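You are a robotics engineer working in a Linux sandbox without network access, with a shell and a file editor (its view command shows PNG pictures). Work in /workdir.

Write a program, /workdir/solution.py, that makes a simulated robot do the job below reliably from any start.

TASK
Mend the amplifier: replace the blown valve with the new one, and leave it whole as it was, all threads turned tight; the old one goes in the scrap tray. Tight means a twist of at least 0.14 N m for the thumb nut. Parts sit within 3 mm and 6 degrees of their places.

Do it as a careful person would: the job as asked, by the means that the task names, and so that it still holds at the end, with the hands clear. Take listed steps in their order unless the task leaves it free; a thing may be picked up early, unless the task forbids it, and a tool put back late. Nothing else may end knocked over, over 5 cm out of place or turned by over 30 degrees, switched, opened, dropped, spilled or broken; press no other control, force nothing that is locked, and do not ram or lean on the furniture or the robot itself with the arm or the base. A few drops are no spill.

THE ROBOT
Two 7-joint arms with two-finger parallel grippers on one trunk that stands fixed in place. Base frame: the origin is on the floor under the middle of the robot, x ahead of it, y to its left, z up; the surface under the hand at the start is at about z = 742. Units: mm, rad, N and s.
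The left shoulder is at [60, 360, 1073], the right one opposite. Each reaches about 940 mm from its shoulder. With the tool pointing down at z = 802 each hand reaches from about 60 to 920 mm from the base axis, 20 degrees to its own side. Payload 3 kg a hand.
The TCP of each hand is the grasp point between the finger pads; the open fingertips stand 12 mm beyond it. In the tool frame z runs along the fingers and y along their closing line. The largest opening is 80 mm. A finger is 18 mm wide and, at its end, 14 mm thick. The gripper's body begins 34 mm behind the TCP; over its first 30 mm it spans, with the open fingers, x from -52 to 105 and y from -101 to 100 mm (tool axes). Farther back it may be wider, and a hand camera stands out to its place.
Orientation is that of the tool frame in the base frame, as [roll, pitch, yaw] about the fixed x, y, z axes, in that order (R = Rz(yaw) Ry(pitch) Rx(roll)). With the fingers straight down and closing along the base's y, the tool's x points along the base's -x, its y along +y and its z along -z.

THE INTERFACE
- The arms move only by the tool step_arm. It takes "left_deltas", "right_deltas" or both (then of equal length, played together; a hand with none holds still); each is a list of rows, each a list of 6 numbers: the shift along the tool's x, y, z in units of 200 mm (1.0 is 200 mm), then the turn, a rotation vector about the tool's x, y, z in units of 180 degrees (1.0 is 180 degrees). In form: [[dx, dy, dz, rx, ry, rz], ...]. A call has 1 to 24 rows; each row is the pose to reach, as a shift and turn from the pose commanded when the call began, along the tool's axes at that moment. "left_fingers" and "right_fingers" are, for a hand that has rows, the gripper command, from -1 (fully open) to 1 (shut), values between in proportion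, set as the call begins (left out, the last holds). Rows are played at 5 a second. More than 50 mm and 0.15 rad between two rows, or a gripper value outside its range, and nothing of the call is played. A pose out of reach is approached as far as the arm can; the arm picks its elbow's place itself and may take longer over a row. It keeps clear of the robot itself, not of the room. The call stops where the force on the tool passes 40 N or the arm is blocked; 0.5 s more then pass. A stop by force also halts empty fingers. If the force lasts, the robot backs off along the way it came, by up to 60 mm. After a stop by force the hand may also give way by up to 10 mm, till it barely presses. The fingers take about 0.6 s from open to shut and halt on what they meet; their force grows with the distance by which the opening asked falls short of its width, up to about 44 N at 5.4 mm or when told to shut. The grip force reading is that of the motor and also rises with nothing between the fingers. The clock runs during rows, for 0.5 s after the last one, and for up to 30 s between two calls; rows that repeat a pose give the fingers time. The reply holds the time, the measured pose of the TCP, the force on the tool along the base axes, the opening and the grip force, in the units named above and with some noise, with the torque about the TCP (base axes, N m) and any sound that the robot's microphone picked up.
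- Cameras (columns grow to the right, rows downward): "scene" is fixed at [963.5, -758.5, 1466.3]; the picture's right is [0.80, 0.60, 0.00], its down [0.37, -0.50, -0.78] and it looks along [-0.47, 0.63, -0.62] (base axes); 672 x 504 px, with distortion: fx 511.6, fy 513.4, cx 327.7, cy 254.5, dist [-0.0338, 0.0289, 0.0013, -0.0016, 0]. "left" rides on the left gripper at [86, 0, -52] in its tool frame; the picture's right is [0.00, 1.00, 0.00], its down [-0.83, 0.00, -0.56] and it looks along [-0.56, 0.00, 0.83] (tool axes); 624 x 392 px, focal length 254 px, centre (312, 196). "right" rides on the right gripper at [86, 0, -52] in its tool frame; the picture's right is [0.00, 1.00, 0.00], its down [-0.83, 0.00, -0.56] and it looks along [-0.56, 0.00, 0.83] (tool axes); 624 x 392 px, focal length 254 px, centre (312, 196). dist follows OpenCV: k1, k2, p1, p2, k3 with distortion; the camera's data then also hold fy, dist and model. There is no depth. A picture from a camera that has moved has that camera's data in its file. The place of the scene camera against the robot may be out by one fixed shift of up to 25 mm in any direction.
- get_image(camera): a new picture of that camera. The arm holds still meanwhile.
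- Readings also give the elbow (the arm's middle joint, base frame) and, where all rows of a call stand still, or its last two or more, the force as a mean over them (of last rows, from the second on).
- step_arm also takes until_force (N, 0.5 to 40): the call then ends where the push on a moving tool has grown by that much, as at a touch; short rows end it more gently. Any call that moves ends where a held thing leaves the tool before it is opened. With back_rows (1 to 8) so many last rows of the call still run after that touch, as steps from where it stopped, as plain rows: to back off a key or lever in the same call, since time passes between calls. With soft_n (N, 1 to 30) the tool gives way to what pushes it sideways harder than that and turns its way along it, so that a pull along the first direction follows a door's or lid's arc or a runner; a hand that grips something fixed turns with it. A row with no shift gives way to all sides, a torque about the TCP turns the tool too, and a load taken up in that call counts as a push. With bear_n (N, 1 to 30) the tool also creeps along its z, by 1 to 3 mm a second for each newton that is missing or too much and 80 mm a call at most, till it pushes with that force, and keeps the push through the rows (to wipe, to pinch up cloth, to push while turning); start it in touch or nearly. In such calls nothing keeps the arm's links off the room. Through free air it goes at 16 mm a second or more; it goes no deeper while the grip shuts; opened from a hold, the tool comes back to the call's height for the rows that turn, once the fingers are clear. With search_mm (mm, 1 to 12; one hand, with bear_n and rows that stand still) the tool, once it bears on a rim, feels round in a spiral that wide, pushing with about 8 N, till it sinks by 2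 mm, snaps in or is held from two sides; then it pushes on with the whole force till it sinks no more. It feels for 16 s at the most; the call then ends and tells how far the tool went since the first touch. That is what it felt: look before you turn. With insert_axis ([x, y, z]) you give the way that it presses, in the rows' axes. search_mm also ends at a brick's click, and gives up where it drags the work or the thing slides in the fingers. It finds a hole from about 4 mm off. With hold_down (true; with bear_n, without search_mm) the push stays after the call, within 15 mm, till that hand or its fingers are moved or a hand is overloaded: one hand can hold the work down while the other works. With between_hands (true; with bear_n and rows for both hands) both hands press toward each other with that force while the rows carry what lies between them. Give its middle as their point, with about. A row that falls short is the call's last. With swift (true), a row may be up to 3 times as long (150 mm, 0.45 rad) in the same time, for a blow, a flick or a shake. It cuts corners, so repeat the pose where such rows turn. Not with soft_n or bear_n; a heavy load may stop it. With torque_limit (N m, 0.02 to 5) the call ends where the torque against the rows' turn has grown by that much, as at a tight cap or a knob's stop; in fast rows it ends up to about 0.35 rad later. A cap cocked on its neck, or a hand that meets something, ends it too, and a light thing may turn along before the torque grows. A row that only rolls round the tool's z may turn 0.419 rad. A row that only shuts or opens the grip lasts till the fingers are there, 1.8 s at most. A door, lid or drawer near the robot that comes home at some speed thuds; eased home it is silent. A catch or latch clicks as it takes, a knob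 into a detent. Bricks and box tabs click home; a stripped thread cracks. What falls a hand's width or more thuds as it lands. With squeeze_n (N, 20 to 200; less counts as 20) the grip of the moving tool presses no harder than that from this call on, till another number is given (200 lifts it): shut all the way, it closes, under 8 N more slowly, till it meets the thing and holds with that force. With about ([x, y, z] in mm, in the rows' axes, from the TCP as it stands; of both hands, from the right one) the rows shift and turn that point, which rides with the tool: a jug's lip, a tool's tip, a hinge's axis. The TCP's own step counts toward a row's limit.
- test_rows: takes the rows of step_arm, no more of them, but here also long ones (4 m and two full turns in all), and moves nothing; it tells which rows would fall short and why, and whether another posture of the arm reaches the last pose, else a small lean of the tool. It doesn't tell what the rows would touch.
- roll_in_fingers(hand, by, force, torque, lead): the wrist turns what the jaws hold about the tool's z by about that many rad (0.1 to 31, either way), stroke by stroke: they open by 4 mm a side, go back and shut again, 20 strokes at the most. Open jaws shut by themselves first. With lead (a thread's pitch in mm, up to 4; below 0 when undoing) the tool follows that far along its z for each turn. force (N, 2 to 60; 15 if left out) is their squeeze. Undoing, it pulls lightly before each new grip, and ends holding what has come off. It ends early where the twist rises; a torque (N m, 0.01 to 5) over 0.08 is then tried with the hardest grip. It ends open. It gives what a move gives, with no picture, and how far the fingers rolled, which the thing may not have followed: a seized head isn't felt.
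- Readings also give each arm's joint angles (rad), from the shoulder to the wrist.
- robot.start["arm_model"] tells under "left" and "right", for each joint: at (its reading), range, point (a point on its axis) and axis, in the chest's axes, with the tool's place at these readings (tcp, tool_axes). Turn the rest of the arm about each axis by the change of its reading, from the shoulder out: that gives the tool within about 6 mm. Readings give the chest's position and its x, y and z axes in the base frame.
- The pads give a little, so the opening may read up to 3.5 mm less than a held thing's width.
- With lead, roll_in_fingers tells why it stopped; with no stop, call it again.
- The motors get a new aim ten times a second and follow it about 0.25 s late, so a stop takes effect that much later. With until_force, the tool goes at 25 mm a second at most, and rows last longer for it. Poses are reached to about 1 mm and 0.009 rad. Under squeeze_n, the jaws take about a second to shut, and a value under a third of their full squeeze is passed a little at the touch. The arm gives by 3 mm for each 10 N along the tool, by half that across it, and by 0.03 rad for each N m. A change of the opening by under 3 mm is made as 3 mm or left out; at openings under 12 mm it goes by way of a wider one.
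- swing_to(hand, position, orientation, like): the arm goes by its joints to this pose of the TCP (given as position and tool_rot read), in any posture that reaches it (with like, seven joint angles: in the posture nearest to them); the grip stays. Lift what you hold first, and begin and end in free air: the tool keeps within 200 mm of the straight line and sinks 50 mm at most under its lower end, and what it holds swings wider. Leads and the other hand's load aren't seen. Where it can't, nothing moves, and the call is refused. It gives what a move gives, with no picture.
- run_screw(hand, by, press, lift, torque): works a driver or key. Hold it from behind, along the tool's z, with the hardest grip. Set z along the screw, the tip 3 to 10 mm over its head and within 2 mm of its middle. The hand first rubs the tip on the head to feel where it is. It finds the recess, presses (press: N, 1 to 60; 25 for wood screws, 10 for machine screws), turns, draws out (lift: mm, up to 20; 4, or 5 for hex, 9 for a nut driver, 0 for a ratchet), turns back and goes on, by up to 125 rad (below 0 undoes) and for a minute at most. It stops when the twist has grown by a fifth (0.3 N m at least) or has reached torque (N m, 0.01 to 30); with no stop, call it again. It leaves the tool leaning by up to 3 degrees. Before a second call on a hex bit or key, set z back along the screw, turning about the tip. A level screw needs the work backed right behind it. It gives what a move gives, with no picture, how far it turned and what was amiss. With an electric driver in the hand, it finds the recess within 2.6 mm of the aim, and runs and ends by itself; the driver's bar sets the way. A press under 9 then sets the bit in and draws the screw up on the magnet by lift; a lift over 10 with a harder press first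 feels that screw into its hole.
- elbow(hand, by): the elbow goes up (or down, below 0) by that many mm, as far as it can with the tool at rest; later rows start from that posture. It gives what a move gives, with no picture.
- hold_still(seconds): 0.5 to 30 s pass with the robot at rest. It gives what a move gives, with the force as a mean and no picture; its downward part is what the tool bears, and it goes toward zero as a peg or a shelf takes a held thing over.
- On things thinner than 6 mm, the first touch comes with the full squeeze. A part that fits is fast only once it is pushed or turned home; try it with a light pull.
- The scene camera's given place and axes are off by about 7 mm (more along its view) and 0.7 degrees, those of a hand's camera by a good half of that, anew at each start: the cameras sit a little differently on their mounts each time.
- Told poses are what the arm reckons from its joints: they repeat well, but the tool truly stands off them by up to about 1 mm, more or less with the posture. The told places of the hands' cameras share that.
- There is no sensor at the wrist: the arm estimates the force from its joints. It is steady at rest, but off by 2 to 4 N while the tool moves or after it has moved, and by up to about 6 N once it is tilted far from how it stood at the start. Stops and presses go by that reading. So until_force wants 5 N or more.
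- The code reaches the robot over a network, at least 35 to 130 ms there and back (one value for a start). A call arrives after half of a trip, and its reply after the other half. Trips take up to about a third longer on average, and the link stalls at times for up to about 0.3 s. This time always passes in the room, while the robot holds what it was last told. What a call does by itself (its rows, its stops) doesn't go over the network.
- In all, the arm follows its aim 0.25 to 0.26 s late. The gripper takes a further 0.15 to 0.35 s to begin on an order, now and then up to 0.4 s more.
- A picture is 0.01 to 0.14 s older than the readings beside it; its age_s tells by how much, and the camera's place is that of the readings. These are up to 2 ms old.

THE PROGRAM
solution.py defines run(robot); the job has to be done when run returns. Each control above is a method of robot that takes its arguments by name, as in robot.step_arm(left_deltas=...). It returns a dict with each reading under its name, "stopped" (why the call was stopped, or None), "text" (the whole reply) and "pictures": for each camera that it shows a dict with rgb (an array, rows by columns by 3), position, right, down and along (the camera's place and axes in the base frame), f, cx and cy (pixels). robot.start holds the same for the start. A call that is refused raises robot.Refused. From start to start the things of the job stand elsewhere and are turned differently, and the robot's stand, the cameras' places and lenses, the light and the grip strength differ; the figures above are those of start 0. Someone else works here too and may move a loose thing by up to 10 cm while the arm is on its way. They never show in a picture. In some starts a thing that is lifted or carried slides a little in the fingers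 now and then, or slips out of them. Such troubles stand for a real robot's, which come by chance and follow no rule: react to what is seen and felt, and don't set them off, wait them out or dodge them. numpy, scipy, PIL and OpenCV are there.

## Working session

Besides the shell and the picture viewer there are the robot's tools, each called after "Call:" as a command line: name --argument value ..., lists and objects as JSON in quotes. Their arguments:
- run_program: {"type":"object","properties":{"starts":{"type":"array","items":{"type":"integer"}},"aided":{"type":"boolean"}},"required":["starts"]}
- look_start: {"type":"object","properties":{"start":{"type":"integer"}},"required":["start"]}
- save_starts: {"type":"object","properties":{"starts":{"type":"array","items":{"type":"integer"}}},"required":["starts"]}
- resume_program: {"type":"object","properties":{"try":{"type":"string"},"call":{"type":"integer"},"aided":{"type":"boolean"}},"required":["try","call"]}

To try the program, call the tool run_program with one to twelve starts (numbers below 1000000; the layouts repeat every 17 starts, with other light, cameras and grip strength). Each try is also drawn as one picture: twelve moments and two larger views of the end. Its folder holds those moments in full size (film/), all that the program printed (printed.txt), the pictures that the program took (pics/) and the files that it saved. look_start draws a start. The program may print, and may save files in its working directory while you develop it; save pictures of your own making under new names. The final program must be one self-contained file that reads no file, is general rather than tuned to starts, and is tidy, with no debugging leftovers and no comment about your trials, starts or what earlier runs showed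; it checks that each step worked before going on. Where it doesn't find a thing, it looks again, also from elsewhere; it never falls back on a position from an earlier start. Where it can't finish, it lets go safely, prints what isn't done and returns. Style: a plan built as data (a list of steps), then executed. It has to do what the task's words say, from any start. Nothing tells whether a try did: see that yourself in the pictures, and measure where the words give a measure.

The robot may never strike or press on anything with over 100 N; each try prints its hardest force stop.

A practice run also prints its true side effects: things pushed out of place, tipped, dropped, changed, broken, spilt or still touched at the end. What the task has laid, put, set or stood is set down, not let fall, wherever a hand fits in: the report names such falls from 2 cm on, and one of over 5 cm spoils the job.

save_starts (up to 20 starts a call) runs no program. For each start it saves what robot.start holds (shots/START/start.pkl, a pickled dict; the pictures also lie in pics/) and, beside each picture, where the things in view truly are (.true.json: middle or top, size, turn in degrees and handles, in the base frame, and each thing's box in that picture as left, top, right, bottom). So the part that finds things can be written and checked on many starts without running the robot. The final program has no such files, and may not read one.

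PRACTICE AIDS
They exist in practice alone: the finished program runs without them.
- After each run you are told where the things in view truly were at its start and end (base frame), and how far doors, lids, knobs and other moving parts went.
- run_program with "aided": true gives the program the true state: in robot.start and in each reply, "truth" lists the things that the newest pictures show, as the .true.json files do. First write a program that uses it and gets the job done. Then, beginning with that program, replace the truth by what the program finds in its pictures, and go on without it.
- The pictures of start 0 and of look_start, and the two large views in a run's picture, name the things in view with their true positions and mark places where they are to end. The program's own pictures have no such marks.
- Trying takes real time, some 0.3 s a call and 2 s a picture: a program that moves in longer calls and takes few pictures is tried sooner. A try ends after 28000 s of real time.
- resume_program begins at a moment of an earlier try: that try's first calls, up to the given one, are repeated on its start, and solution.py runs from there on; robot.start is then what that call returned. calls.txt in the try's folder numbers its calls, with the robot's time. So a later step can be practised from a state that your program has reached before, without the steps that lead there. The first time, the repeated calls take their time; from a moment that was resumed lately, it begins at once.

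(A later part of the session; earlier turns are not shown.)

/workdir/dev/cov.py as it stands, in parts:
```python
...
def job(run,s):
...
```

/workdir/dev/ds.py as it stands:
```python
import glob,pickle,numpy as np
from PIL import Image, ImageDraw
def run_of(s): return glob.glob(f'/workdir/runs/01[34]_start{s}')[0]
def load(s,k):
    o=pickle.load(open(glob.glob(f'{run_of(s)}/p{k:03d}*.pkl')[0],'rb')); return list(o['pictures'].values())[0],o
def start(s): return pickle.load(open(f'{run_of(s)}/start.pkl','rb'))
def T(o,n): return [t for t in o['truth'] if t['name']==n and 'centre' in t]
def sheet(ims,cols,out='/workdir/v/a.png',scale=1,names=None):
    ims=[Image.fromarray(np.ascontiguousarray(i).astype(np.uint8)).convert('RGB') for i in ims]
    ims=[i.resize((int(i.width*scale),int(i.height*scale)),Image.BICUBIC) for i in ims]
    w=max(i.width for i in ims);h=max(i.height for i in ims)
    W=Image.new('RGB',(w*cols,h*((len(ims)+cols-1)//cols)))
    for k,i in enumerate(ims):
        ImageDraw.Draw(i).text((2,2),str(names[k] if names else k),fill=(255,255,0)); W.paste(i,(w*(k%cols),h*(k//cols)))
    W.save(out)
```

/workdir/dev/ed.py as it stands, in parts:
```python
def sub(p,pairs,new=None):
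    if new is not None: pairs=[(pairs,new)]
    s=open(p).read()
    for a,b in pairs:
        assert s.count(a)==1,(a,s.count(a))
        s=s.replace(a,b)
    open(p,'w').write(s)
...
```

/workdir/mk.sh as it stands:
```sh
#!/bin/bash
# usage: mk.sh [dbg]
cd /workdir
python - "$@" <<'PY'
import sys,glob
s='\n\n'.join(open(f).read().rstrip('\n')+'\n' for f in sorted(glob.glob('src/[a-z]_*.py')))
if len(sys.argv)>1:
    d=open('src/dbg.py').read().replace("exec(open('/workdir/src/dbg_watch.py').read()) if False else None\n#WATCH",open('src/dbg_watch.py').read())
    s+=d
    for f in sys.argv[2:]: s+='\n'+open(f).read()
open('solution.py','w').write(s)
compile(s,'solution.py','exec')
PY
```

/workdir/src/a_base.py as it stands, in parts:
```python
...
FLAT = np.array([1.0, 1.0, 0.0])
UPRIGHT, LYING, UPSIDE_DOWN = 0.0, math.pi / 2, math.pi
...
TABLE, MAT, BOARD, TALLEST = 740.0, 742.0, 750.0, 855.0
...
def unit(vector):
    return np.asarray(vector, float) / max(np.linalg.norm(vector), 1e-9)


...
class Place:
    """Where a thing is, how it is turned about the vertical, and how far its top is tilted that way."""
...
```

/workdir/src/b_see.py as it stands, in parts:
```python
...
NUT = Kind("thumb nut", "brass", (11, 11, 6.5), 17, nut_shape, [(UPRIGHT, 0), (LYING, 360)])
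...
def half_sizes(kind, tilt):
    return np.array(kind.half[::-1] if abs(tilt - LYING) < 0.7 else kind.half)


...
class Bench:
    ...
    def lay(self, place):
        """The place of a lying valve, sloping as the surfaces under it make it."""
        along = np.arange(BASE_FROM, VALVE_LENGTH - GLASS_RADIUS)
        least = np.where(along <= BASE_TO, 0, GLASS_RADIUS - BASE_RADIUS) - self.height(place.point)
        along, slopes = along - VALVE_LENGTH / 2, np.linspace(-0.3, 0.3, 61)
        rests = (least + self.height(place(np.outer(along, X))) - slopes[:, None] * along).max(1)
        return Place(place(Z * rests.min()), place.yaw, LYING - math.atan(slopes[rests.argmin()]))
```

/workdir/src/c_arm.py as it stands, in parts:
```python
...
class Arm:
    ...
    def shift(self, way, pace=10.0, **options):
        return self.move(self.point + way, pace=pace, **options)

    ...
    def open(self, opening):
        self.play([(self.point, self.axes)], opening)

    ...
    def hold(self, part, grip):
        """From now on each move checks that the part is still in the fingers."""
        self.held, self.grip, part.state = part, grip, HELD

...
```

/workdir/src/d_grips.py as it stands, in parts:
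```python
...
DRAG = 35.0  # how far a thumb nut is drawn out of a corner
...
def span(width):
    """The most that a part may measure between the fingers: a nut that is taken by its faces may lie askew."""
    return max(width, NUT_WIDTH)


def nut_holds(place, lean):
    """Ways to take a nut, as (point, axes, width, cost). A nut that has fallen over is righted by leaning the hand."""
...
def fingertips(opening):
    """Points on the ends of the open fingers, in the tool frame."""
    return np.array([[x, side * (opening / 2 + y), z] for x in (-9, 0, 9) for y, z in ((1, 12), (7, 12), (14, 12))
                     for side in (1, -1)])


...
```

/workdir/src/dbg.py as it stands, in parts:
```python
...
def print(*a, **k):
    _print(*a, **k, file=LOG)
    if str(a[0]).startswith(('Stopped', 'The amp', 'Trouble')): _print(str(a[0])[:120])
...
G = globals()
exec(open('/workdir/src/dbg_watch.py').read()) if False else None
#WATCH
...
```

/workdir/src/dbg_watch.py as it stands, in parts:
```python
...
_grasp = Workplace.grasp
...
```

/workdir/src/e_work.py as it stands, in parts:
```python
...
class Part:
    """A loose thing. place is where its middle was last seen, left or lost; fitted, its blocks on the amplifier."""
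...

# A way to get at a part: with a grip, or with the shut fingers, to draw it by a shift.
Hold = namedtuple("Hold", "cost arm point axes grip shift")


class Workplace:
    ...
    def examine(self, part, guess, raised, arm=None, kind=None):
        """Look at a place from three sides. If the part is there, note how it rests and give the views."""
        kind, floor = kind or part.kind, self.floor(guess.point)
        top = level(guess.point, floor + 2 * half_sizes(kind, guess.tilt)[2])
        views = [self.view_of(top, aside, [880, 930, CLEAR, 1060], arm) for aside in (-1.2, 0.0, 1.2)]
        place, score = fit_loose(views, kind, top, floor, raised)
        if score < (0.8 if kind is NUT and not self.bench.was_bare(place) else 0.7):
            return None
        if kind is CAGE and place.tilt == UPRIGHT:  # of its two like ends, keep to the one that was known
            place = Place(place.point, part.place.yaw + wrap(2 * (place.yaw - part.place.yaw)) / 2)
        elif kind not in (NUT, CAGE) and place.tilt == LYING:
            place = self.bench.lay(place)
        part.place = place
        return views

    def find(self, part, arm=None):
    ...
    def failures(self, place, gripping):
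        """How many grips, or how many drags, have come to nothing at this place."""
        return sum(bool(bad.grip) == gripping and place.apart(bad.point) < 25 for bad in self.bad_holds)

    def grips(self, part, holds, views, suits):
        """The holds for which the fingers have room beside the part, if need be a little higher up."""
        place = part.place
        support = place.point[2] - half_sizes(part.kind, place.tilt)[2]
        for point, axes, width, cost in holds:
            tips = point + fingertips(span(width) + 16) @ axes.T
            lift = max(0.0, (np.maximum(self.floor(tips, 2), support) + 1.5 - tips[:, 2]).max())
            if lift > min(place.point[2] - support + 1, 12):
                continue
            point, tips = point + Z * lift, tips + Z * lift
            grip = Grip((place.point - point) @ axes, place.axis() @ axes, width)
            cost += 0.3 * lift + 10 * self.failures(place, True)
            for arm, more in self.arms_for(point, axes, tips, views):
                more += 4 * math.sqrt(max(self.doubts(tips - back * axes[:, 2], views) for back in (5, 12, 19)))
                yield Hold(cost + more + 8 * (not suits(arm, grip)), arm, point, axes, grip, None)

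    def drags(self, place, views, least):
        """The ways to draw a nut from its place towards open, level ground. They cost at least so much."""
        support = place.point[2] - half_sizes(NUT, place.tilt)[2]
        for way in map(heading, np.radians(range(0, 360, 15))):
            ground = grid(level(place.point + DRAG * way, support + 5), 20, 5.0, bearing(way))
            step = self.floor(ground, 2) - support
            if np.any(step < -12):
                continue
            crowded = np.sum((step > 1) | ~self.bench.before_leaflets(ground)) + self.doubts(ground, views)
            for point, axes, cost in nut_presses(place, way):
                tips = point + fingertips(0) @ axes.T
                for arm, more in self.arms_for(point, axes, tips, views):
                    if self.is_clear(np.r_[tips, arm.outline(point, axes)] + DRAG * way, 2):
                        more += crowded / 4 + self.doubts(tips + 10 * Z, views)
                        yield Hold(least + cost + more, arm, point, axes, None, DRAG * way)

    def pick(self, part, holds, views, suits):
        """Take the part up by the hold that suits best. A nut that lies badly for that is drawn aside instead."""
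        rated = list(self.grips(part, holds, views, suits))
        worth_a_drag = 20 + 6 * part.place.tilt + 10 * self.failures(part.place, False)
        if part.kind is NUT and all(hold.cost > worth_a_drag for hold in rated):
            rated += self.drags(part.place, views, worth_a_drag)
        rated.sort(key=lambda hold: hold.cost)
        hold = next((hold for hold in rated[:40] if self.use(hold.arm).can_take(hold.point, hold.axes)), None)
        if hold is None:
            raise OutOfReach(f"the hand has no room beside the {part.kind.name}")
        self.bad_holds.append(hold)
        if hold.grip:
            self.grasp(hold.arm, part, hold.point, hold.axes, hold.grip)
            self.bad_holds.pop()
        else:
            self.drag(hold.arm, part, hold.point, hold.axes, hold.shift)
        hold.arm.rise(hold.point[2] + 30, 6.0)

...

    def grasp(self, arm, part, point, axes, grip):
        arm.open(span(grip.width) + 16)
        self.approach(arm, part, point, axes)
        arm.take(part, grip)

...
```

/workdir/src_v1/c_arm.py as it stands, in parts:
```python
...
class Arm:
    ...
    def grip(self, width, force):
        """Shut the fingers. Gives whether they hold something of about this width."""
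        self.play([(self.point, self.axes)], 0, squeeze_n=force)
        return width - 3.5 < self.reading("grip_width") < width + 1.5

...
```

```bash
cd /workdir && sed -n '/^def fit_part/,/^class Stripe/p' src/b_see.py | head -170
```

```text
def fit_part(views, kind, point, floor, raised=(0.0,)):
    """The part's middle and stance near point, resting on floor or so much over it. Also gives the correlation."""
    cell, fits = min(kind.half[0] / 8, 2.0), []
    for (tilt, spread), up in itertools.product(kind.stances, raised):
        middle = level(point, floor + up + half_sizes(kind, tilt)[2])
        rough, _ = best(find_solid(views, kind, Place(middle, yaw, tilt), 15 * cell, cell)
                        for yaw in np.radians(range(0, spread + 1, 12)))
        place, score = best(find_solid(views, kind, Place(rough.point, rough.yaw + more, tilt), 3 * cell, cell / 2)
                            for more in np.radians(range(-10, 11, 2) if spread else [0]))
        fits.append((place, score - 0.002 * up))
    return best(fits)


def peaks(image, radius, count):
    """The cells of the strongest blobs of about this radius."""
    image = cv2.GaussianBlur(image, (0, 0), radius / 1.5)
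    for _ in range(count):
        cell = np.unravel_index(image.argmax(), image.shape)
        if image[cell] < 0.15:
            return
        yield cell
        cv2.circle(image, (int(cell[1]), int(cell[0])), int(2 * radius), 0, -1)


def pad_edges():
    """Points on the outline of the open finger pads in the tool frame, with each edge's direction and outer side."""
    near, far, root, tip, back = 7.1, -12.7, -3.4, 11.1, 51.0
    edges = (([near, 44, tip], [near, back - 1.5, tip], Z), ([near, back, tip - 3], [near, back, root + 3], Y),
             ([near - 3, back, root], [far + 3, back, root], Y), ([far, back - 1.5, root], [far, 44, root], -X))
    rows = []
    for side in (1, -1):
        for edge in edges:
            a, b, outward = np.array(edge) * [1, side, 1]
            rows += [(a + (b - a) * t, unit(b - a), outward) for t in np.linspace(0, 1, 6)]
    return np.moveaxis(np.array(rows), 1, 0)


def fit_pads(mount):
    """The fix of a hand's camera, from a picture of the open fingers that gives its place in the tool frame."""
    view, (points, along, outward) = View(mount, np.zeros(6)), pad_edges()
    middle = view.pixel(points)
    tangent = view.pixel(points + along) - middle
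    across = tangent[:, ::-1] * [1, -1] / norm(tangent)[:, None]
    across *= np.sign(((view.pixel(points + outward) - middle) * across).sum(1))[:, None]
    shift, image = np.zeros(3), np.log(view.light + 8)
    for reach, step, gap in ((16, 1.0, 2.5), (1, 0.25, 1.5)):
        line = np.arange(-reach, reach + step / 2, step)
        shifts = shift + np.stack(np.meshgrid(line, line, line), -1).reshape(-1, 3)
        pixels, side = view.pixel(points[::2] - (shifts @ view.axes.T)[:, None]), across[::2] * gap
        shift = shifts[np.clip(read(image, pixels + side) - read(image, pixels - side), -0.3, 0.6).mean(1).argmax()]
    pixels, steps = view.pixel(points - view.axes @ shift), np.arange(-3.5, 3.6, 0.25)
    profile = read(view.light, pixels[:, None] + steps[:, None] * across[:, None])
    rise, clear = np.maximum(np.diff(profile), 0) ** 2, profile[:, -1] > profile[:, 0] * 1.3
    edges = pixels + across * (rise @ (steps[1:] - 0.125) / (rise.sum(1) + 1e-9))[:, None]

    def misfit(fix):
        off = ((Camera(mount, fix).pixel(points) - edges) * across).sum(1)
        return np.r_[off * clear / 1.2, fix / [4, 4, 4, 0.006, 0.006, 0.006]]

    return least_squares(misfit, np.r_[shift, 0, 0, 0], loss="soft_l1", x_scale="jac").x


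def find_amp(view):
    """The amplifier's rough place, from its brass posts, grey deck, dark transformers and key mark; or None."""
    cell, margin, centre, half = 3.0, 70, np.array([760.0, view.point[1], 0.0]), np.array([240.0, 450.0])

    def layer(image, z):
        return view.sample(image, grid(level(centre, z), half + margin * cell, cell))

    posts = np.mean([layer(view.brass, z) for z in (820, 835, 850, 865)], 0)
    posts -= cv2.blur(posts, (13, 13))
    clues = [(posts, 2.0, [(POST, 0), (-POST, 0)]),
             (layer(view.grey, DECK), 1.0, [(x, -56) for x in (-50, -10, 30, 72)] + [(72, -20), (-30, -30)]),
             (layer(view.dark, 845), 0.5, [(-150, 25), (-150, -35)]),
             (layer(view.grey, DECK), -0.5, [(105, -50), (105, 0), (105, 40)])]
    found = []
    for yaw in np.radians(np.arange(-180, 1, 3)):
        total = 0
        for image, weight, spots in clues:
            for spot in spots:
                i, j = margin + np.round(turn(Z * yaw)[:2, :2] @ spot / cell).astype(int)
                total = total + weight / len(spots) * image[i:i - 2 * margin, j:j - 2 * margin]
        cells = np.unravel_index(total.argmax(), total.shape)
        found.append((total.max(), Place(centre + np.r_[np.array(cells) * cell - half, 0], yaw)))
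    for score, amp in sorted(found, key=lambda item: -item[0])[:5]:
        mark, match = find_mark(view, Place(amp(KEY_MARK), amp.yaw), TRIANGLE, 20, 0.5)
        if score > 1.2 and match > 0.65:
            turned = [Place(Place(mark.point, amp.yaw + more)(-KEY_MARK), amp.yaw + more)
                      for more in np.radians(np.arange(-12, 12.1, 0.5))]
            shafts = np.array([[side * POST, 0, z] for side in (1, -1) for z in range(805, 880, 5)])
            brass = cv2.GaussianBlur(view.brass, (0, 0), 2)
            return max(turned, key=lambda place: read(brass, view.pixel(place(shafts))).mean())
    return None


def find_dots(view, place, reach):
    """The dots on the cage's top near place, allowing for a camera that is nearer or farther than told."""
    return best(find_mark(view, Place(view.slide(place.point, place.point[2] + up), place.yaw), ALL_DOTS, reach, 0.5)
                for up in (0, -4, 4))


def amp_sightings(view, amp):
    """Pairs of a point of the closed amplifier and its pixel."""
    top, score = find_dots(view, Place(amp(Z * CAGE_TOP), amp.yaw), 16)
    if score < 0.7:
        return []
    marks = [(dot + Z * CAGE_TOP, ONE_DOT, 2, 0.75, view.light) for dot in DOTS]
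    marks += [(X * side * POST + Z * NUT_TOP, NUT_HOLE, 8, 0.9, view.rgb[..., 0].copy()) for side in (1, -1)]
    marks += [(KEY_MARK, TRIANGLE, 8, 0.8, view.light)]
    pairs = []
    for point, mark, reach, least, image in marks:
        place, score = find_mark(view, Place(top(point - Z * CAGE_TOP), amp.yaw), mark, reach, image=image)
        if score > least:
            pairs.append((point, view.pixel(place.point)))
    return pairs


def fit_amp(sightings, amp, fix):
    """Refine the amplifier's place and the camera's fix by [(picture, pairs)]. Also gives the misfit in pixels."""
    def misfit(x):
        place = Place([x[6], x[7], 0], x[8])
        off = [Camera(data, x[:6]).pixel(place([p for p, _ in pairs])) - [q for _, q in pairs]
               for data, pairs in sightings if pairs]
        return np.r_[np.concatenate(off).ravel() / 0.4, (x[:6] - fix) / [2, 2, 2, 0.006, 0.006, 0.006]]

    fit = least_squares(misfit, np.r_[fix, amp.point[:2], amp.yaw], loss="soft_l1", x_scale="jac")
    count = 2 * sum(len(pairs) for _, pairs in sightings)
    return Place([*fit.x[6:8], 0], fit.x[8]), fit.x[:6], 0.4 * math.sqrt(np.mean(fit.fun[:count] ** 2))


def fit_nut(view, point, reach=8):
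    """The top of a nut that lies flat near point. If it is upside down, its hub shows on the face round the hole."""
    hole, match = find_mark(view, Place(point), NUT_HOLE, reach, image=view.rgb[..., 0].copy())
    near_side = bearing(view.point - hole.point) + np.radians(range(-45, 46, 15))
    face = hole([[out * heading(angle) for out in np.arange(4.5, 9.6, 0.5)] for angle in near_side])
    light = view.sample(view.light, face) + 8
    uneven = np.median(np.abs(np.log(light / np.median(light, 1, keepdims=True))).max(1))
    brass = np.maximum(view.shows("brass", face), light > GLARE).mean() > 0.5
    return Place(hole.point, 0.0, UPSIDE_DOWN if uneven > 0.11 else UPRIGHT), match * brass


def fit_cage(view, point):
    """The top of the cage standing near point, turned across its strap one way or the other."""
    top, score = best(find_mark(view, Place(point, yaw), ALL_DOTS, 30, 0.5) for yaw in np.radians(range(0, 45, 5)))
    arm = np.array([[x, y, STRAP - CAGE_TOP] for y in (-54, -46, -38, 38, 46, 54) for x in (-5, 0, 5)])
    beside = np.array([[x, y, STRAP - CAGE_TOP] for y in (-66, -54, 54, 66) for x in (-14, 14)])
    grey = cv2.GaussianBlur(view.grey, (0, 0), 1.5)
    turned = [Place(top.point, top.yaw + k * math.pi / 4 + more)
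              for k in range(4) for more in np.radians(np.arange(-5, 5.1, 0.5))]
    return max(turned, key=lambda place: read(grey, view.pixel(place(arm))).mean()
               - read(grey, view.pixel(place(beside))).mean()), score


def align(views, fits):
    """Shift the views till their fits of one thing agree: the camera's error turns with the hand. Gives the point."""
    good = [(view, place.point) for view, (place, score) in zip(views, fits) if score > 0.5]
    rows, seen = [[0, 0, 0.2, 0], [0, 0, 0, 0.2]], [0, 0]
    for view, point in good or [(views[0], fits[0][0].point)]:
        x, y, _ = unit((point - view.point) * FLAT)
        rows, seen = rows + [[1, 0, x, -y], [0, 1, y, x]], seen + list(point[:2])
    common = np.r_[np.linalg.lstsq(np.array(rows), np.array(seen), rcond=None)[0][:2], fits[0][0].point[2]]
    for view, point in good:
        view.point = view.point + common - point
    return common


def fit_loose(views, kind, point, floor, raised):
    """The middle and stance of a part near point, from three close views. Also gives the correlation."""
    place, _ = fit_part(views, kind, point, floor, raised)
    floor = place.point[2] - half_sizes(kind, place.tilt)[2]
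```

```bash
cd /workdir && rm -rf src_v6 && cp -r src src_v6 && cd dev && python - <<'E'
from ed import *
p='/workdir/src/e_work.py'
sub(p,'''# A way to get at a part: with a grip, or with the shut fingers, to draw it by a shift.
Hold = namedtuple("Hold", "cost arm point axes grip shift")
''','''# A way to get at a part: with a grip and so much opening to spare, or with the shut fingers, to draw it by a shift.
Hold = namedtuple("Hold", "cost arm point axes grip spare shift", defaults=[None] * 3)
''')
sub(p,'''            place = self.bench.lay(place)
''','''            place = self.bench.lay(place)
        elif kind is NUT and place.tilt != LYING:  # so that some of the holds run along the amplifier's sides
            place = Place(place.point, self.amp.yaw, place.tilt)
''')
sub(p,'''    def grips(self, part, holds, views, suits):
        """The holds for which the fingers have room beside the part, if need be a little higher up."""
''','''    def grips(self, part, holds, views, suits, spare=16, short=0):
        """The holds for which the fingers have room, if need be a little higher up. A leaning hand may stop short."""
''')
sub(p,'''            tips = point + fingertips(span(width) + 16) @ axes.T
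            lift =''','''            point = point - short * unit(axes[:, 2] * FLAT)
            tips = point + fingertips(span(width) + spare) @ axes.T
            lift =''')
sub(p,'''            cost += 0.3 * lift + 10 * self.failures(place, True)
''','''            cost += 0.3 * lift + short + (16 - spare) / 2 + 10 * self.failures(place, True)
''')
sub(p,'arm, point, axes, grip, None)','arm, point, axes, grip, spare)')
sub(p,'arm, point, axes, None, DRAG * way)','arm, point, axes, shift=DRAG * way)')
sub(p,'''        rated = list(self.grips(part, holds, views, suits))
        worth_a_drag = 20 + 6 * part.place.tilt + 10 * self.failures(part.place, False)
        if part.kind is NUT and all(hold.cost > worth_a_drag for hold in rated):
''','''        holds = list(holds)
        rated = list(self.grips(part, holds, views, suits))
        worth_a_drag = 24 + 6 * part.place.tilt + 10 * self.failures(part.place, False)
        if part.kind is NUT and all(hold.cost > 16 for hold in rated):
            for spare, short in ((8, 0), (16, 3), (8, 3), (8, 6)):
                rated += self.grips(part, holds, views, suits, spare, short)
        if part.kind is NUT and all(hold.cost > worth_a_drag for hold in rated):
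''')
sub(p,'self.grasp(hold.arm, part, hold.point, hold.axes, hold.grip)','self.grasp(hold.arm, part, hold.point, hold.axes, hold.grip, hold.spare)')
sub(p,'''    def grasp(self, arm, part, point, axes, grip):
        arm.open(span(grip.width) + 16)''','''    def grasp(self, arm, part, point, axes, grip, spare=16):
        arm.open(span(grip.width) + spare)''')
E
cat > n2.py <<'E'
from cov import *
def cell(a):
    x,y,tilt=a; rng=np.random.default_rng(int(x*1000+y+1e6))
    part=Part(NUT); part.place=Place(J.amp([x,y,TABLE+half_sizes(NUT,tilt)[2]]),J.amp.yaw if tilt!=LYING else rng.uniform(0,6.28),tilt)
    H=list(nut_holds(part.place,0.0))
    for k,o in enumerate(((16,0),(8,0),(16,3),(8,3),(8,6))):
        for r in J.grips(part,H,[],lambda *a:True,*o): return str(k)
    return '.'
if __name__=='__main__':
  for s in sys.argv[2:]:
    J=job(int(sys.argv[1]),int(s)); J.bench.height=lambda p:np.full(np.shape(p)[:-1],TABLE); print(s,math.degrees(J.amp.yaw))
    xs=np.arange(-200,101,6)
    with Pool(os.cpu_count()) as P:
      for tilt in (UPRIGHT,UPSIDE_DOWN,LYING):
        for y in (-81,-85,-89,-95): print(f'{tilt:.1f} {y}',''.join(P.map(cell,[(x,y,tilt) for x in xs])))
      for x in (99,103,-203,-207): print('end',x,''.join(P.map(cell,[(x,y,0) for y in range(-70,71,10)])))
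E
nproc; time python n2.py 50 16 12; grep -n "grasp" ../src/dbg_watch.py
```

```text
2
16 -44.00000000000001
0.0 -81 000244444444444444223......2.......2......322220421
0.0 -85 000000000000012222001......04.....400.....100000000
0.0 -89 00000000000000000000124444402.....40024444100000000
0.0 -95 000000000000000000000000000002222200000000000000000
3.1 -81 00024444444444....223......2.......2......3222....3
3.1 -85 000000000000014444001......0.......00.....100044441
3.1 -89 00000000000000000000124...402......022...4100002122
3.1 -95 000000000000000000000000221012222220001220000000000
1.6 -81 00024444444444444.223......2.......3......322202441
1.6 -85 000000020000000222001......03.....412.....100000001
1.6 -89 000000000000000000001244.4202.....20034444100000000
1.6 -95 000000000000000000000000000002222200000000000000000
end 99 ...............
end 103 ...............
end -203 0244444........
end -207 002222224......
12 -87.49999999999999
0.0 -81 000244444444444444423......2.......22.....322220000
0.0 -85 000000000000012222201......04.....400.....100000000
0.0 -89 00000000000000000000124444402.....40024444100000000
0.0 -95 000000000000000000000000000002222200000000000000000
3.1 -81 00024444444444.....23......2.......22.....322220000
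3.1 -85 000000000000014444401......0.......00.....100000000
3.1 -89 00000000000000000000124...402......022...4100000000
3.1 -95 000000000000000000000000221012222220001220000000000
1.6 -81 0002444444444244.4233......24......4......322200000
1.6 -85 000000002000012222001......03.....4124....300000000
1.6 -89 00000000000000000000102444401.....20024444100000000
1.6 -95 000000000000000000000000000002222200000000000000000
end 99 00222..........
end 103 000024.........
end -203 0244...........
end -207 0022222........
12:_grasp = Workplace.grasp
13:def grasp(j, arm, part, point, axes, grip):
15:    print(f'    [{SPY.calls}] grasp {arm.name} {part.kind.name} at {point} yaw {math.degrees(bearing(axes[:, 1])) - 90:.0f} z-axis {np.round(axes[:, 2] * 100)} middle {grip.middle} lean {math.degrees(grip.lean()):.0f} w {grip.width} cost {fmt(c)}')
16:    return _grasp(j, arm, part, point, axes, grip)
17:Workplace.grasp = grasp
real	4m41.946s
user	8m53.085s
sys	0m0.509s
```

```bash
cd /workdir && python - <<'E'
import sys; sys.path.insert(0,'dev')
from ed import *
sub('/workdir/src/e_work.py','((8, 0), (16, 3), (8, 3), (8, 6))','((8, 0), (16, 3), (8, 3), (8, 6), (8, 9))')
sub('/workdir/src/dbg_watch.py',[('def grasp(j, arm, part, point, axes, grip):','def grasp(j, arm, part, point, axes, grip, spare=16):'),('_grasp(j, arm, part, point, axes, grip)','_grasp(j, arm, part, point, axes, grip, spare)'),('w {grip.width} cost','w {grip.width}+{spare} cost')])
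E
awk '/^THROWN/{n=NR} {l[NR]=$0} END{for(i=n;i<=NR;i++)print l[i]}' runs/050_start11/log.txt | grep "THROWN\|grasp\|drag\|!!\|fit_loose\|STOP\|sightings" | cut -c1-210 | head -24; cat src/dbg_watch.py | sed -n 1,30p | cut -c1-200
```

```text
THROWN from [463.3  18.7 925. ] [([583.0, -73.0, 747.0], 176)]
    [545 p75] sightings: thumb nut ((<[ 304.2 -178.9  746.5] 0.0>, 0.53))
    [545 p75] sightings: thumb nut ((<[577.8 -72.9 751. ] 238.0 t90>, 0.85), (<[ 302.3 -214.5  753. ] 290.0 t90>, 0.80), (<[ 302.2 -214.6  753. ] 292.0 t90>, 0.79))
    [545 p75] sightings: thumb nut ((<[ 272.4 -176.4  751. ] 184.0 t90>, 0.79))
    [559 p78] fit_loose: thumb nut (<[580.5 -71.7 751. ] 260.0 t90>, 0.59) floor 740.0 truth [([583.0, -73.0, 747.0], 80.0, 176)]
    [575 p81] fit_loose: thumb nut (<[ 298.8 -186.2  751. ] 70.0 t90>, 0.73) floor 740.0 truth [([583.0, -73.0, 747.0], 80.0, 176)]
    [590 p84] fit_loose: thumb nut (<[ 307.6 -169.   765. ] 348.0 t90>, 0.63) floor 740.0 truth [([583.0, -73.0, 747.0], 80.0, 176)]
    [594 p85] sightings: thumb nut ((<[ 295.3 -185.6  751. ] 24.0 t90>, 0.58), (<[ 295.6 -186.3  751. ] 30.0 t90>, 0.58))
    [602 p87] sightings: thumb nut ((<[576.3 -69.5 751. ] 38.0 t90>, 0.94), (<[576.3 -69.5 751. ] 38.0 t90>, 0.94), (<[577.4 -68.1 751. ] 242.0 t90>, 0.90))
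    [606 p88] sightings: thumb nut ((<[ 311.  -164.1  751. ] 48.0 t90>, 0.83), (<[ 310.9 -164.1  751. ] 48.0 t90>, 0.83), (<[ 313.1 -161.3  746.5] 0.0>, 0.75))
    [610 p89] sightings: thumb nut ((<[579.2 -67.6 751. ] 230.0 t90>, 0.96), (<[577.9 -69.4 751. ] 50.0 t90>, 0.96), (<[579.2 -67.1 751. ] 242.0 t90>, 0.95))
    [614 p90] sightings: thumb nut ((<[ 518.6 -176.9  751. ] 152.0 t90>, 0.54))
    [618 p91] sightings: thumb nut ((<[379.2 824.5 751. ] 190.0 t90>, 0.85), (<[320.8 825.4 751. ] 192.0 t90>, 0.77))
    [626 p93] sightings: thumb nut ((<[431.1 822.3 751. ] 4.0 t90>, 0.82), (<[370.5 827.4 746.5] 0.0>, 0.71), (<[370.5 827.5 746.5] 0.0>, 0.71))
   !! OutOfReach I cannot find the thumb nut | find:1237 < take_nut:1594 < <lambda>:2093 < fetch:1336 < regain:2093 < wrapped:2060
    [647 p101] sightings: thumb nut ((<[ 303.3 -175.8  751. ] 268.0 t90>, 0.64))
    [647 p101] sightings: thumb nut ((<[578.3 -73.1 751. ] 240.0 t90>, 0.85), (<[ 302.5 -214.7  753. ] 292.0 t90>, 0.77), (<[ 302.6 -214.7  753. ] 292.0 t90>, 0.77))
    [647 p101] sightings: thumb nut ((<[ 272.4 -177.2  751. ] 184.0 t90>, 0.79))
    [661 p104] fit_loose: thumb nut (<[579.1 -75.8 751. ] 286.0 t90>, 0.75) floor 740.0 truth [([583.0, -73.0, 747.0], 80.0, 176)]
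    [662] drag right at [579.1 -65.8 774. ] yaw -0 z-axis [   0.    0. -100.] shift [ 0. 35.  0.] cost 32.8
      dragged r [578.5 -31.1 764.1] d[-0.6 -0.1 -0.4] F[1.6, -0.5, -1.2] w0.0/6.3 [([584.0, -64.0, 746.0], 78.0, 180)]
    [692 p108] fit_loose: thumb nut (<[583.8 -45.3 751. ] -10.0 t90>, 0.00) floor 740.0 truth [([584.0, -64.0, 746.0], 78.0, 180)]
    [702 p111] sightings: thumb nut ((<[ 287.4 -208.2  753. ] 264.0 t90>, 0.74), (<[ 286.9 -209.7  751. ] 264.0 t90>, 0.74), (<[ 286.5 -213.   751. ] 84.0 t90>, 0.72))
    [702 p111] sightings: thumb nut ((<[ 312.5 -188.3  751. ] 254.0 t90>, 0.64))
NAME = {'thumb nut': 'thumb nut', 'cage': 'valve cage', 'new valve': 'new valve', 'blown valve': 'blown valve', 'scrap tray': 'scrap tray'}
watch(G, 'fit_amp', lambda r, si, *a: f'{fmt(r[0])} rms {r[2]:.2f} n {[len(p) for _, p in si]} truth {TT("valve cage")}')
watch(Job, 'survey', lambda r, j: f'arm {j.arm.name} amp {fmt(j.amp)} tray {fmt(j.tray.place)} valve {fmt(j.new.place)} gap {j.bench.gap} back {j.bench.back:.0f}')
PLAN[0] = PLAN[0]._replace(action=Job.survey)
watch(Landmarks, 'follow', lambda r, *a: f'{fmt(r)} cage {TT("valve cage")} nuts {TT("thumb nut")} new {TT("new valve")}')
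watch(Workplace, 'parking', lambda r, *a: fmt(r))
watch(Workplace, 'sightings', lambda r, j, v, k: f'{k.name} {fmt(sorted(r, key=lambda f: -f[1])[:3])}' if r and SPY.pics > 5 else '')
watch(G, 'fit_loose', lambda r, v, k, p, f, *a: f'{k.name} {fmt(r)} floor {f} truth {TT(NAME[k.name], p)}' if len(v) > 1 else '')
watch(Workplace, 'examine', lambda r, j, p, g, *a: f'{p.kind.name} guess {fmt(g)} -> {fmt(p.place) if r else None}')
def share(views, tray): return [round(float(view.shows("on_red", grid(tray.point, (52, 34), 3.0, tray.yaw)).mean()), 2) for view in views]
watch(Job, 'find_tray', lambda r, j, *a: f'share {share(r, j.tray.place)} old {TT("blown valve")}')
_grasp = Workplace.grasp
def grasp(j, arm, part, point, axes, grip, spare=16):
    c = [h.cost for h in j.bad_holds[-1:] if h.point is point]
    print(f'    [{SPY.calls}] grasp {arm.name} {part.kind.name} at {point} yaw {math.degrees(bearing(axes[:, 1])) - 90:.0f} z-axis {np.round(axes[:, 2] * 100)} middle {grip.middle} lean {math.degrees(
    return _grasp(j, arm, part, point, axes, grip, spare)
Workplace.grasp = grasp
watch(Arm, 'can_take', lambda r, a, p, x: '' if r else f'no {a.name} {p}')
watch(Arm, 'lower', lambda r, a, *x: f'{r:.1f} {st(a)}')
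watch(Arm, 'feel', lambda r, a, w, *x: f'touched {st(a)}' if r and (len(x) == 0 or x[0] != [6.0]) else '')
watch(Arm, 'take', lambda r, a, *x: st(a))
watch(Arm, 'shut', lambda r, a, w, f: '' if r else st(a))
_free = Thread.is_free
RISES = []
def is_free(t):
    arm = t.arm; z = arm.measured()[0][2]; d = z - arm.point[2]; play = arm.play; zs = []
    def spy(*a, **k):
        r = play(*a, **k); zs.append(arm.measured()[0][2]); return r
    arm.play = spy
    try: r = _free(t)
```

```bash
cd /workdir/dev && python L.py 3 0.75 50:11:76 50:11:77 50:11:78 50:11:87 50:11:89 50:11:107; sed -n '/^def fit_loose/,/^class /p' ../src/b_see.py | head -30; sed -n '/^def find_solid/,/^def fit_part/p' ../src/b_see.py
```

```text
def fit_loose(views, kind, point, floor, raised):
    """The middle and stance of a part near point, from three close views. Also gives the correlation."""
    place, _ = fit_part(views, kind, point, floor, raised)
    floor = place.point[2] - half_sizes(kind, place.tilt)[2]
    if kind in (NUT, CAGE):
        top = level(place.point, floor + 2 * kind.half[2])
        fits = [fit_nut(view, top) if kind is NUT else fit_cage(view, top) for view in views]
        good = [fit for fit in fits if fit[1] > 0.75]
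        if len(good) > 1:
            tilt = UPSIDE_DOWN if sum(face.tilt == UPSIDE_DOWN for face, _ in good) > len(good) / 2 else UPRIGHT
            return Place(align(views, fits) - Z * kind.half[2], best(good)[0].yaw, tilt), best(good)[1]
        kind = kind._replace(stances=[(LYING, 360)])
        place, _ = fit_part(views, kind, place.point, floor)
    point = align(views, [find_solid([view], kind, place, 10, 1.0) for view in views])
    return fit_part(views, kind, point, floor)


def fit_held_cage(view, top):
    """How far the cage's top stands above and is turned from top. The fingers centre it, but let it slide and turn."""
    dots, score = find_mark(view, Place(top(-6 * X), top.yaw), NEAR_DOTS, 18, 0.5)
    if score < 0.55:
        raise Trouble("I cannot make out the cage in the fingers")
    camera, seen = top.local(view.point), top.local(dots.point)
    above = camera[2] * (seen[0] + 6) / (seen[0] - camera[0])
    middle = view.slide(dots.point, top.point[2] + above) + 6 * top.axes[0]
    sides = np.array([[[x, side * (10 + out), STRAP - CAGE_TOP] for x in range(-68, -40) for side in (1, -1)]
                      for out in (-0.6, 0.6)])
    turns = np.radians(np.arange(-10, 10.1, 0.1))
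    steps = [norm(np.diff(np.log(view.sample(view.rgb, Place(middle, top.yaw + more)(sides)) + 10), axis=0))
             for more in turns]
def find_solid(views, kind, place, reach, cell):
    """Shift place, by up to reach, to where the part's outline fits the views best. Also gives the correlation."""
    half, scores = half_sizes(kind, place.tilt), []
    for view in views:
        slant = place.local(view.point)
        slant = slant / slant[2]
        size = np.round((half[:2] + np.abs(slant[:2]) * half[2] + 6) / cell) * cell
        layers = grid(0, size, cell) + slant * half[2] * np.linspace(-0.98, 0.98, 13)[:, None, None, None]
        density = kind.shape(*np.moveaxis(layers @ turn(Y * place.tilt), -1, 0)).astype(np.float32)
        pattern = np.where(density.min(0) < 0, density.min(0), density.max(0))
        patch = view.shows(kind.material, grid(place.point, size + round(reach / cell) * cell, cell, place.yaw))
        scores.append(likeness(patch, cv2.GaussianBlur(pattern, (0, 0), 1.0)))
        if pattern.min() < 0:  # no fit without the dome
            dome = np.minimum(pattern, 0)
            scores[-1] *= ramp(cv2.matchTemplate(patch, dome / dome.sum(), cv2.TM_CCORR), 0.1, -0.15)
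    shift, score = summit(np.sort(scores, 0)[len(views) // 3:].mean(0))  # something may hide it in one view of three
    return Place(place(shift * cell), place.yaw, place.tilt), score


def fit_part(views, kind, point, floor, raised=(0.0,)):
```

View /workdir/v/a.png

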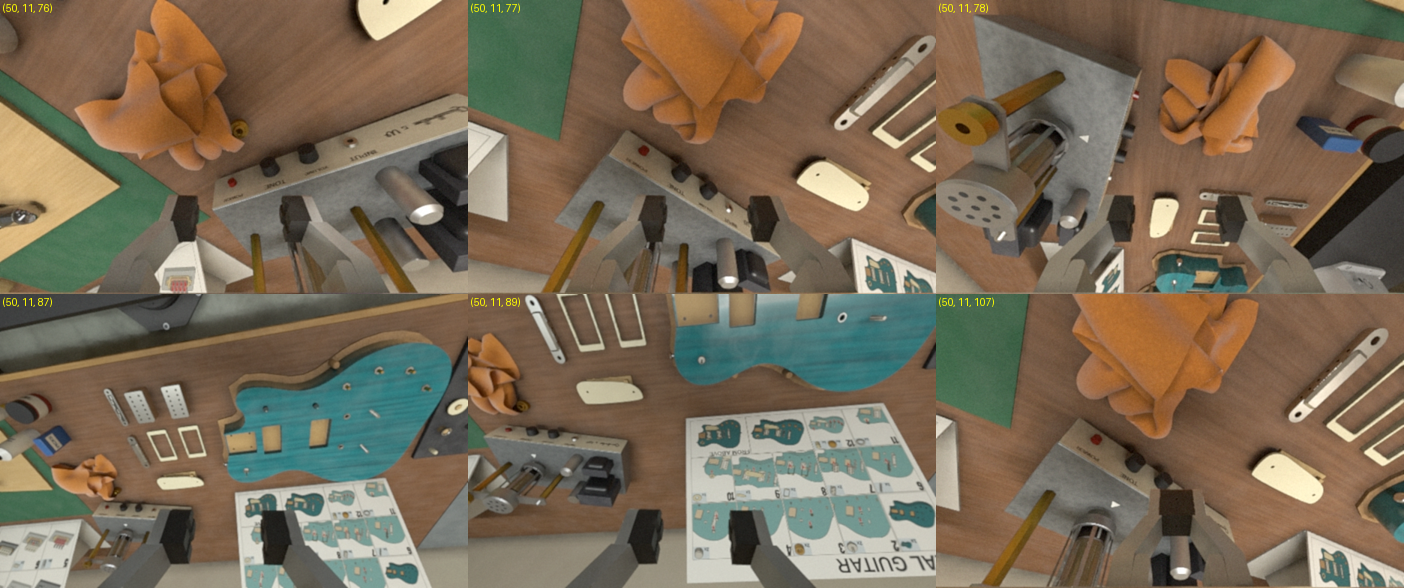

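```bash
cd /workdir/dev && sed -n '/^class Bench/,/def before_leaflets/p' ../src/b_see.py; grep -n "THROWN\|!!\|fit_loose" ../runs/036_start1024/log.txt | cut -c1-170 | sed -n 1,14p
```

```text
class Bench:
    """The mat, the job board on it, the leaflets behind it, and the bare surfaces that the first pictures show."""

    CELL, MIDDLE, HALF = 3.0, np.array([540.0, -150.0, 0.0]), np.array([360.0, 840.0])

    def __init__(self, views, chassis):
        self.views = views
        self.points = grid(self.MIDDLE, self.HALF, self.CELL)
        self.mat = self.sheet(self.seen("green", level(self.points, MAT)), 150, MAT)
        if self.mat is None or self.mat.half.min() < 100:
            raise Trouble("I cannot see the mat")
        plywood = self.seen("plywood", level(self.points, BOARD)) & (self.mat.depth(self.points) > 3)
        self.board = self.sheet(plywood, 1500, BOARD)
        self.back = self.mat.corners()[:, 0].max()
        ys, beside = np.arange(-900.0, 900.0, 5.0), chassis.corners()[:, 1]
        hidden = ys[~self.seen("table", [[self.back + 30, y, TABLE] for y in ys])]
        self.gap = (min(hidden[hidden < beside.min() - 5].max(initial=-900) + 15, beside.min()),
                    max(hidden[hidden > beside.max() + 5].min(initial=900) - 15, beside.max()))

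    def seen(self, material, points):
        return np.max([view.shows(material, points) for view in self.views], 0) > 0.5

    def bare(self, points, views):
        """Whether any of the views shows the bench's own surface behind each point."""
        shown = []
        for view in views:
            on_board = self.board is not None and self.board.depth(view.slide(points, BOARD)) > -8
            shown += [view.shows("green", points), view.shows("table", points)]
            shown += [view.shows("plywood", points) * on_board]
        return np.max(shown, 0) > 0.5

    def was_bare(self, place):
        points = grid(place.point * FLAT, 9, 3.0)
        return self.bare(points + Z * self.height(points)[..., None], self.views).mean() > 0.8

    def sheet(self, mask, least, z):
        """The rectangle round the blobs of mask that have at least so many cells; or None."""
        mask = cv2.morphologyEx(mask.astype(np.uint8), cv2.MORPH_OPEN, np.ones((5, 5), np.uint8))
        _, labels, stats, _ = cv2.connectedComponentsWithStats(mask, connectivity=4)
        points = self.points[(mask > 0) & (stats[labels, cv2.CC_STAT_AREA] >= least)]
        if len(points) == 0:
            return None
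        middle, size, angle = cv2.minAreaRect(points[:, :2].astype(np.float32))
        return Block([*middle, z], math.radians(angle), np.array(size) / 2)

    def height(self, points):
        on_board = self.board is not None and self.board.depth(points) > 0
        return np.where(on_board, BOARD, np.where(self.mat.depth(points) > 0, MAT, TABLE))

    def room(self):
        """For each cell: how far it is to the edge of its own surface, and to anything that is not bare."""
        height, bare = self.height(self.points), 0
        edge = np.min([np.abs(sheet.depth(self.points)) for sheet in (self.mat, self.board) if sheet], 0)
        for view in self.views:
            shown = [(view.shows(material, level(self.points, z)) > 0.5) & (height == z)
                     for material, z in (("table", TABLE), ("green", MAT), ("plywood", BOARD))]
            bare = bare | cv2.erode(np.any(shown + [edge < 9], 0).astype(np.uint8), np.ones((5, 5), np.uint8))
        return edge - 4, (cv2.distanceTransform(np.pad(bare, 1), cv2.DIST_L2, 5)[1:-1, 1:-1] + 1) * self.CELL

    def empty(self, points, views):
        """Whether bare surface shows behind each point, or it is higher than the things that may stand there."""
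        highest = np.where(self.mat.depth(points) > -10, BOARD + 2 * BASE_RADIUS + 3, TALLEST)
        return self.bare(points, views) | (points[..., 2] > highest)

    def before_leaflets(self, points):
35:    [299 p18] fit_loose: scrap tray (<[ 499.7 -317.9  762. ] 34.0>, 0.94) floor 750.0 truth [([498.0, -317.0, 762.0], -147.0, 0)]
39:    [320 p21] fit_loose: scrap tray (<[ 499.9 -317.9  762. ] 32.0>, 0.93) floor 750.0 truth [([498.0, -317.0, 762.0], -147.0, 0)]
45:    [335 p24] fit_loose: new valve (<[ 432.2 -194.6  766. ] 330.0 t90>, 0.86) floor 750.0 truth [([432.0, -194.0, 765.0], 53.0, 92)]
62:    [439 p32] fit_loose: cage (<[656.7  89.4 788. ] 65.0>, 0.93) floor 740.0 truth [([657.0, 90.0, 788.0], -25.0, 0)]
74:    [490 p38] fit_loose: thumb nut (<[619.5 169.2 746.5] 0.0>, 0.99) floor 740.0 truth [([620.0, 170.0, 746.0], -95.0, 0)]
79:   !! Trouble the thumb nut slipped out of the left hand | check_hold:787 < play:777 < rise:828 < travel:847 < start_nut:1551 < wrapped:1969
93:    [543 p49] fit_loose: thumb nut (<[618.9 169.7 746.5] 0.0>, 0.99) floor 740.0 truth [([620.0, 170.0, 746.0], -111.0, 0)]
111:    [678 p58] fit_loose: thumb nut (<[664.7  16.7 746.5] 0.0>, 0.99) floor 740.0 truth [([665.0, 17.0, 746.0], -118.0, 0)]
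117:   !! Trouble the thumb nut slipped out of the left hand | check_hold:787 < play:777 < rise:828 < travel:847 < start_nut:1551 < wrapped:1969
127:    [725 p69] fit_loose: thumb nut (<[299.8   9.6 773. ] 0.0 t90>, 0.65) floor 740.0 truth [([529.0, 37.0, 750.0], 178.0, 90)]
129:    [740 p72] fit_loose: thumb nut (<[530.6  30.  751. ] 122.0 t90>, 0.53) floor 740.0 truth [([529.0, 37.0, 750.0], 178.0, 90)]
135:    [772 p80] fit_loose: thumb nut (<[282.7 -37.3 753. ] 122.0 t90>, 0.00) floor 742.0 truth [([529.0, 37.0, 750.0], 178.0, 90)]
139:   !! OutOfReach I cannot find the thumb nut | find:1207 < take_nut:1519 < <lambda>:1546 < fetch:1262 < start_nut:1546 < wrapped:1969
149:    [830 p96] fit_loose: thumb nut (<[300.7   9.1 773. ] -6.0 t90>, 0.63) floor 740.0 truth [([529.0, 37.0, 750.0], 178.0, 90)]
```

```bash
cd /workdir/dev && python L.py 3 0.75 36:1024:64 36:1024:65 36:1024:66 36:1024:70 36:1024:71 36:1024:72; sed -n 117,126p ../runs/036_start1024/log.txt | cut -c1-200
```

```text
   !! Trouble the thumb nut slipped out of the left hand | check_hold:787 < play:777 < rise:828 < travel:847 < start_nut:1551 < wrapped:1969
      l [663.5  16.7 925.2] d[0. 0. 0.] F[0.2, 0.1, -1.1] w2.9/0.1 [0.431, 0.545, 0.11, 1.719, -0.183, 0.766, 0.646]
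      r [ 378.3 -469.  1099.5] d[-1.7  1.  -0.5] F[-0.1, -1.2, 0.5] w64.2/0.2 [0.099, -0.75, -0.37, 2.63, -0.26, 1.236, -0.089]
      truth {'thumb nut': [([790.0, 175.0, 893.0], -49.0, 0), ([529.0, 37.0, 750.0], 178.0, 90)], 'valve cage': [([801.0, 113.0, 856.0], -80.0, 0)], 'new valve': [([800.0, 113.0, 842.0], -77.0, 0)], '
Trouble while I tried to start the far thumb nut: the thumb nut slipped out of the left hand.
14 start the far thumb nut (call 696, pic 61, t 1183.0) q2 0.124 -0.367
    [699 p62] follow: <[800.  113.3   0. ] -80.2> cage [([801.0, 113.0, 856.0], -80.0, 0)] nuts [([790.0, 175.0, 893.0], -49.0, 0), ([529.0, 37.0, 750.0], 178.0, 90)] new [([800.0, 113.0, 842.0], -77.
    [702 p63] follow: <[800.  113.3   0. ] -80.2> cage [([801.0, 113.0, 856.0], -80.0, 0)] nuts [([790.0, 175.0, 893.0], -49.0, 0), ([529.0, 37.0, 750.0], 178.0, 90)] new [([800.0, 113.0, 842.0], -77.
    [711 p66] sightings: thumb nut ((<[310.6  26.7 751. ] 204.0 t90>, 0.79), (<[306.9  25.  751. ] 24.0 t90>, 0.79), (<[530.  33. 751.] 324.0 t90>, 0.77))
    [711 p66] sightings: thumb nut ((<[531.   37.3 751. ] 152.0 t90>, 0.76))
```

View /workdir/v/a.png

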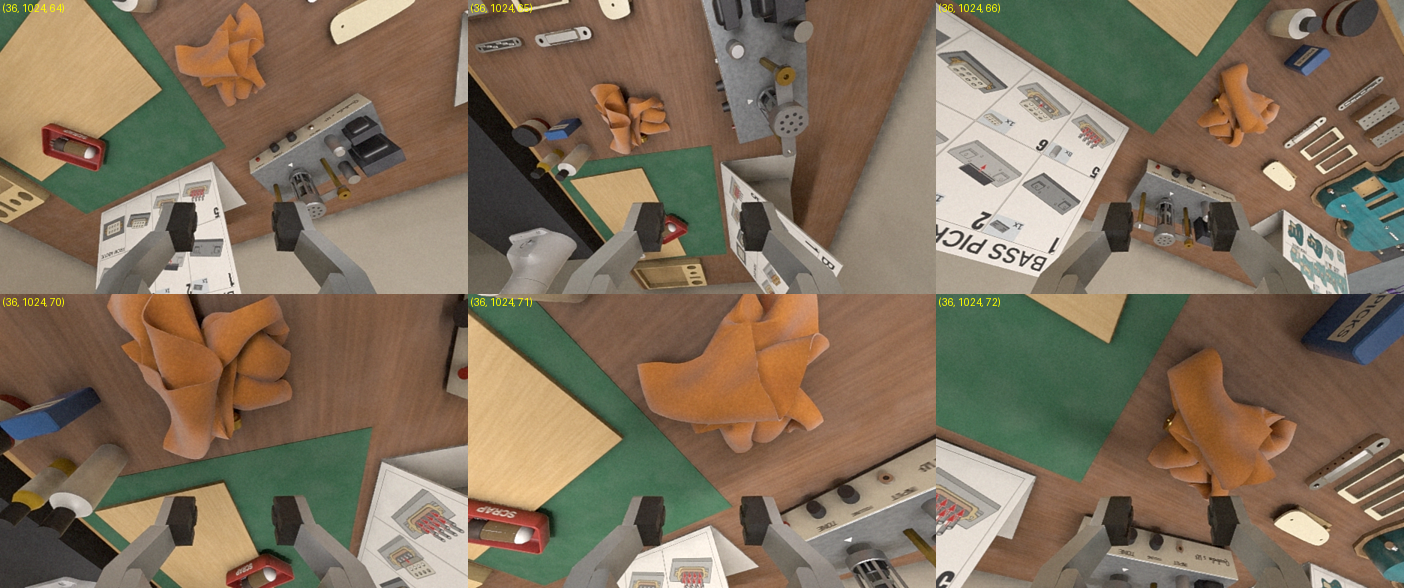

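```bash
cd /workdir/dev && python mk2.py 50:16 50:5 50:14 50:0 50:12
```

```text
050_start16 6 regain (call 224, pic 16, t 381.5) q2 -0.326 -0.278
050_start5 18 regain (call 663, pic 85, t 1078.9) q2 -0.48 -0.113
050_start14 12 regain (call 616, pic 95, t 1011.2) q2 -0.29 0.206
050_start0 10 regain (call 448, pic 53, t 761.4) q2 -0.463 0.12
050_start12 14 regain (call 782, pic 103, t 1326.0) q2 -0.117 -0.51
```

Call:
resume_program --try "050_start16" --call 224 --aided true

```text
start 16: the program ran to its end; ended at 546 s after 105 calls; force stops 0; side effects: none; picture: runs/051_start16/film.png
truly, at the start (base frame, mm): valve amplifier middle [815.0, 308.0, 817.0], turned -44.0 degrees; valve cage middle [858.0, 277.0, 856.0], turned -44.0 degrees; new valve middle [438.0, -82.0, 765.0], turned -119.0 degrees; thumb nut middle [813.0, 320.0, 893.0], turned -44.0 degrees; thumb nut middle [902.0, 235.0, 893.0], turned -44.0 degrees; blown valve middle [858.0, 277.0, 842.0], turned -44.0 degrees; scrap tray top [412.0, -253.0, 754.0], turned 83.0 degrees; leaflet middle [849.0, -230.0, 873.0], turned -90.0 degrees; pickup ring middle [497.0, 447.0, 744.0], turned -90.0 degrees; finger guard middle [616.0, 379.0, 755.0], turned -90.0 degrees; pickup ring middle [497.0, 371.0, 744.0], turned -90.0 degrees; guard rest middle [617.0, 380.0, 747.0], turned -90.0 degrees; plywood job board middle [486.0, -235.0, 754.0], turned -84.0 degrees
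truly, at the end (base frame, mm): valve amplifier middle [815.0, 308.0, 817.0], turned -44.0 degrees; valve cage middle [858.0, 278.0, 856.0], turned -44.0 degrees; new valve middle [438.0, -82.0, 765.0], turned -119.0 degrees; thumb nut middle [667.0, 233.0, 746.0], turned -176.0 degrees; blown valve middle [858.0, 278.0, 842.0], turned -44.0 degrees; scrap tray top [412.0, -253.0, 754.0], turned 83.0 degrees; covered pickup middle [385.0, 371.0, 753.0], turned -90.0 degrees; pickup ring middle [497.0, 447.0, 744.0], turned -90.0 degrees; pickup ring middle [497.0, 371.0, 744.0], turned -90.0 degrees; bridge middle [385.0, 310.0, 746.0], turned -90.0 degrees; maple caddy middle [485.0, -608.0, 753.0], turned -90.0 degrees; scrap tray middle [412.0, -253.0, 762.0], turned 83.0 degrees; tailpiece middle [507.0, 305.0, 747.0], turned -90.0 degrees; finger guard middle [616.0, 379.0, 755.0], turned -90.0 degrees; plywood job board middle [486.0, -235.0, 754.0], turned -84.0 degrees; guard rest middle [617.0, 380.0, 747.0], turned -90.0 degrees
The amplifier is mended.
```

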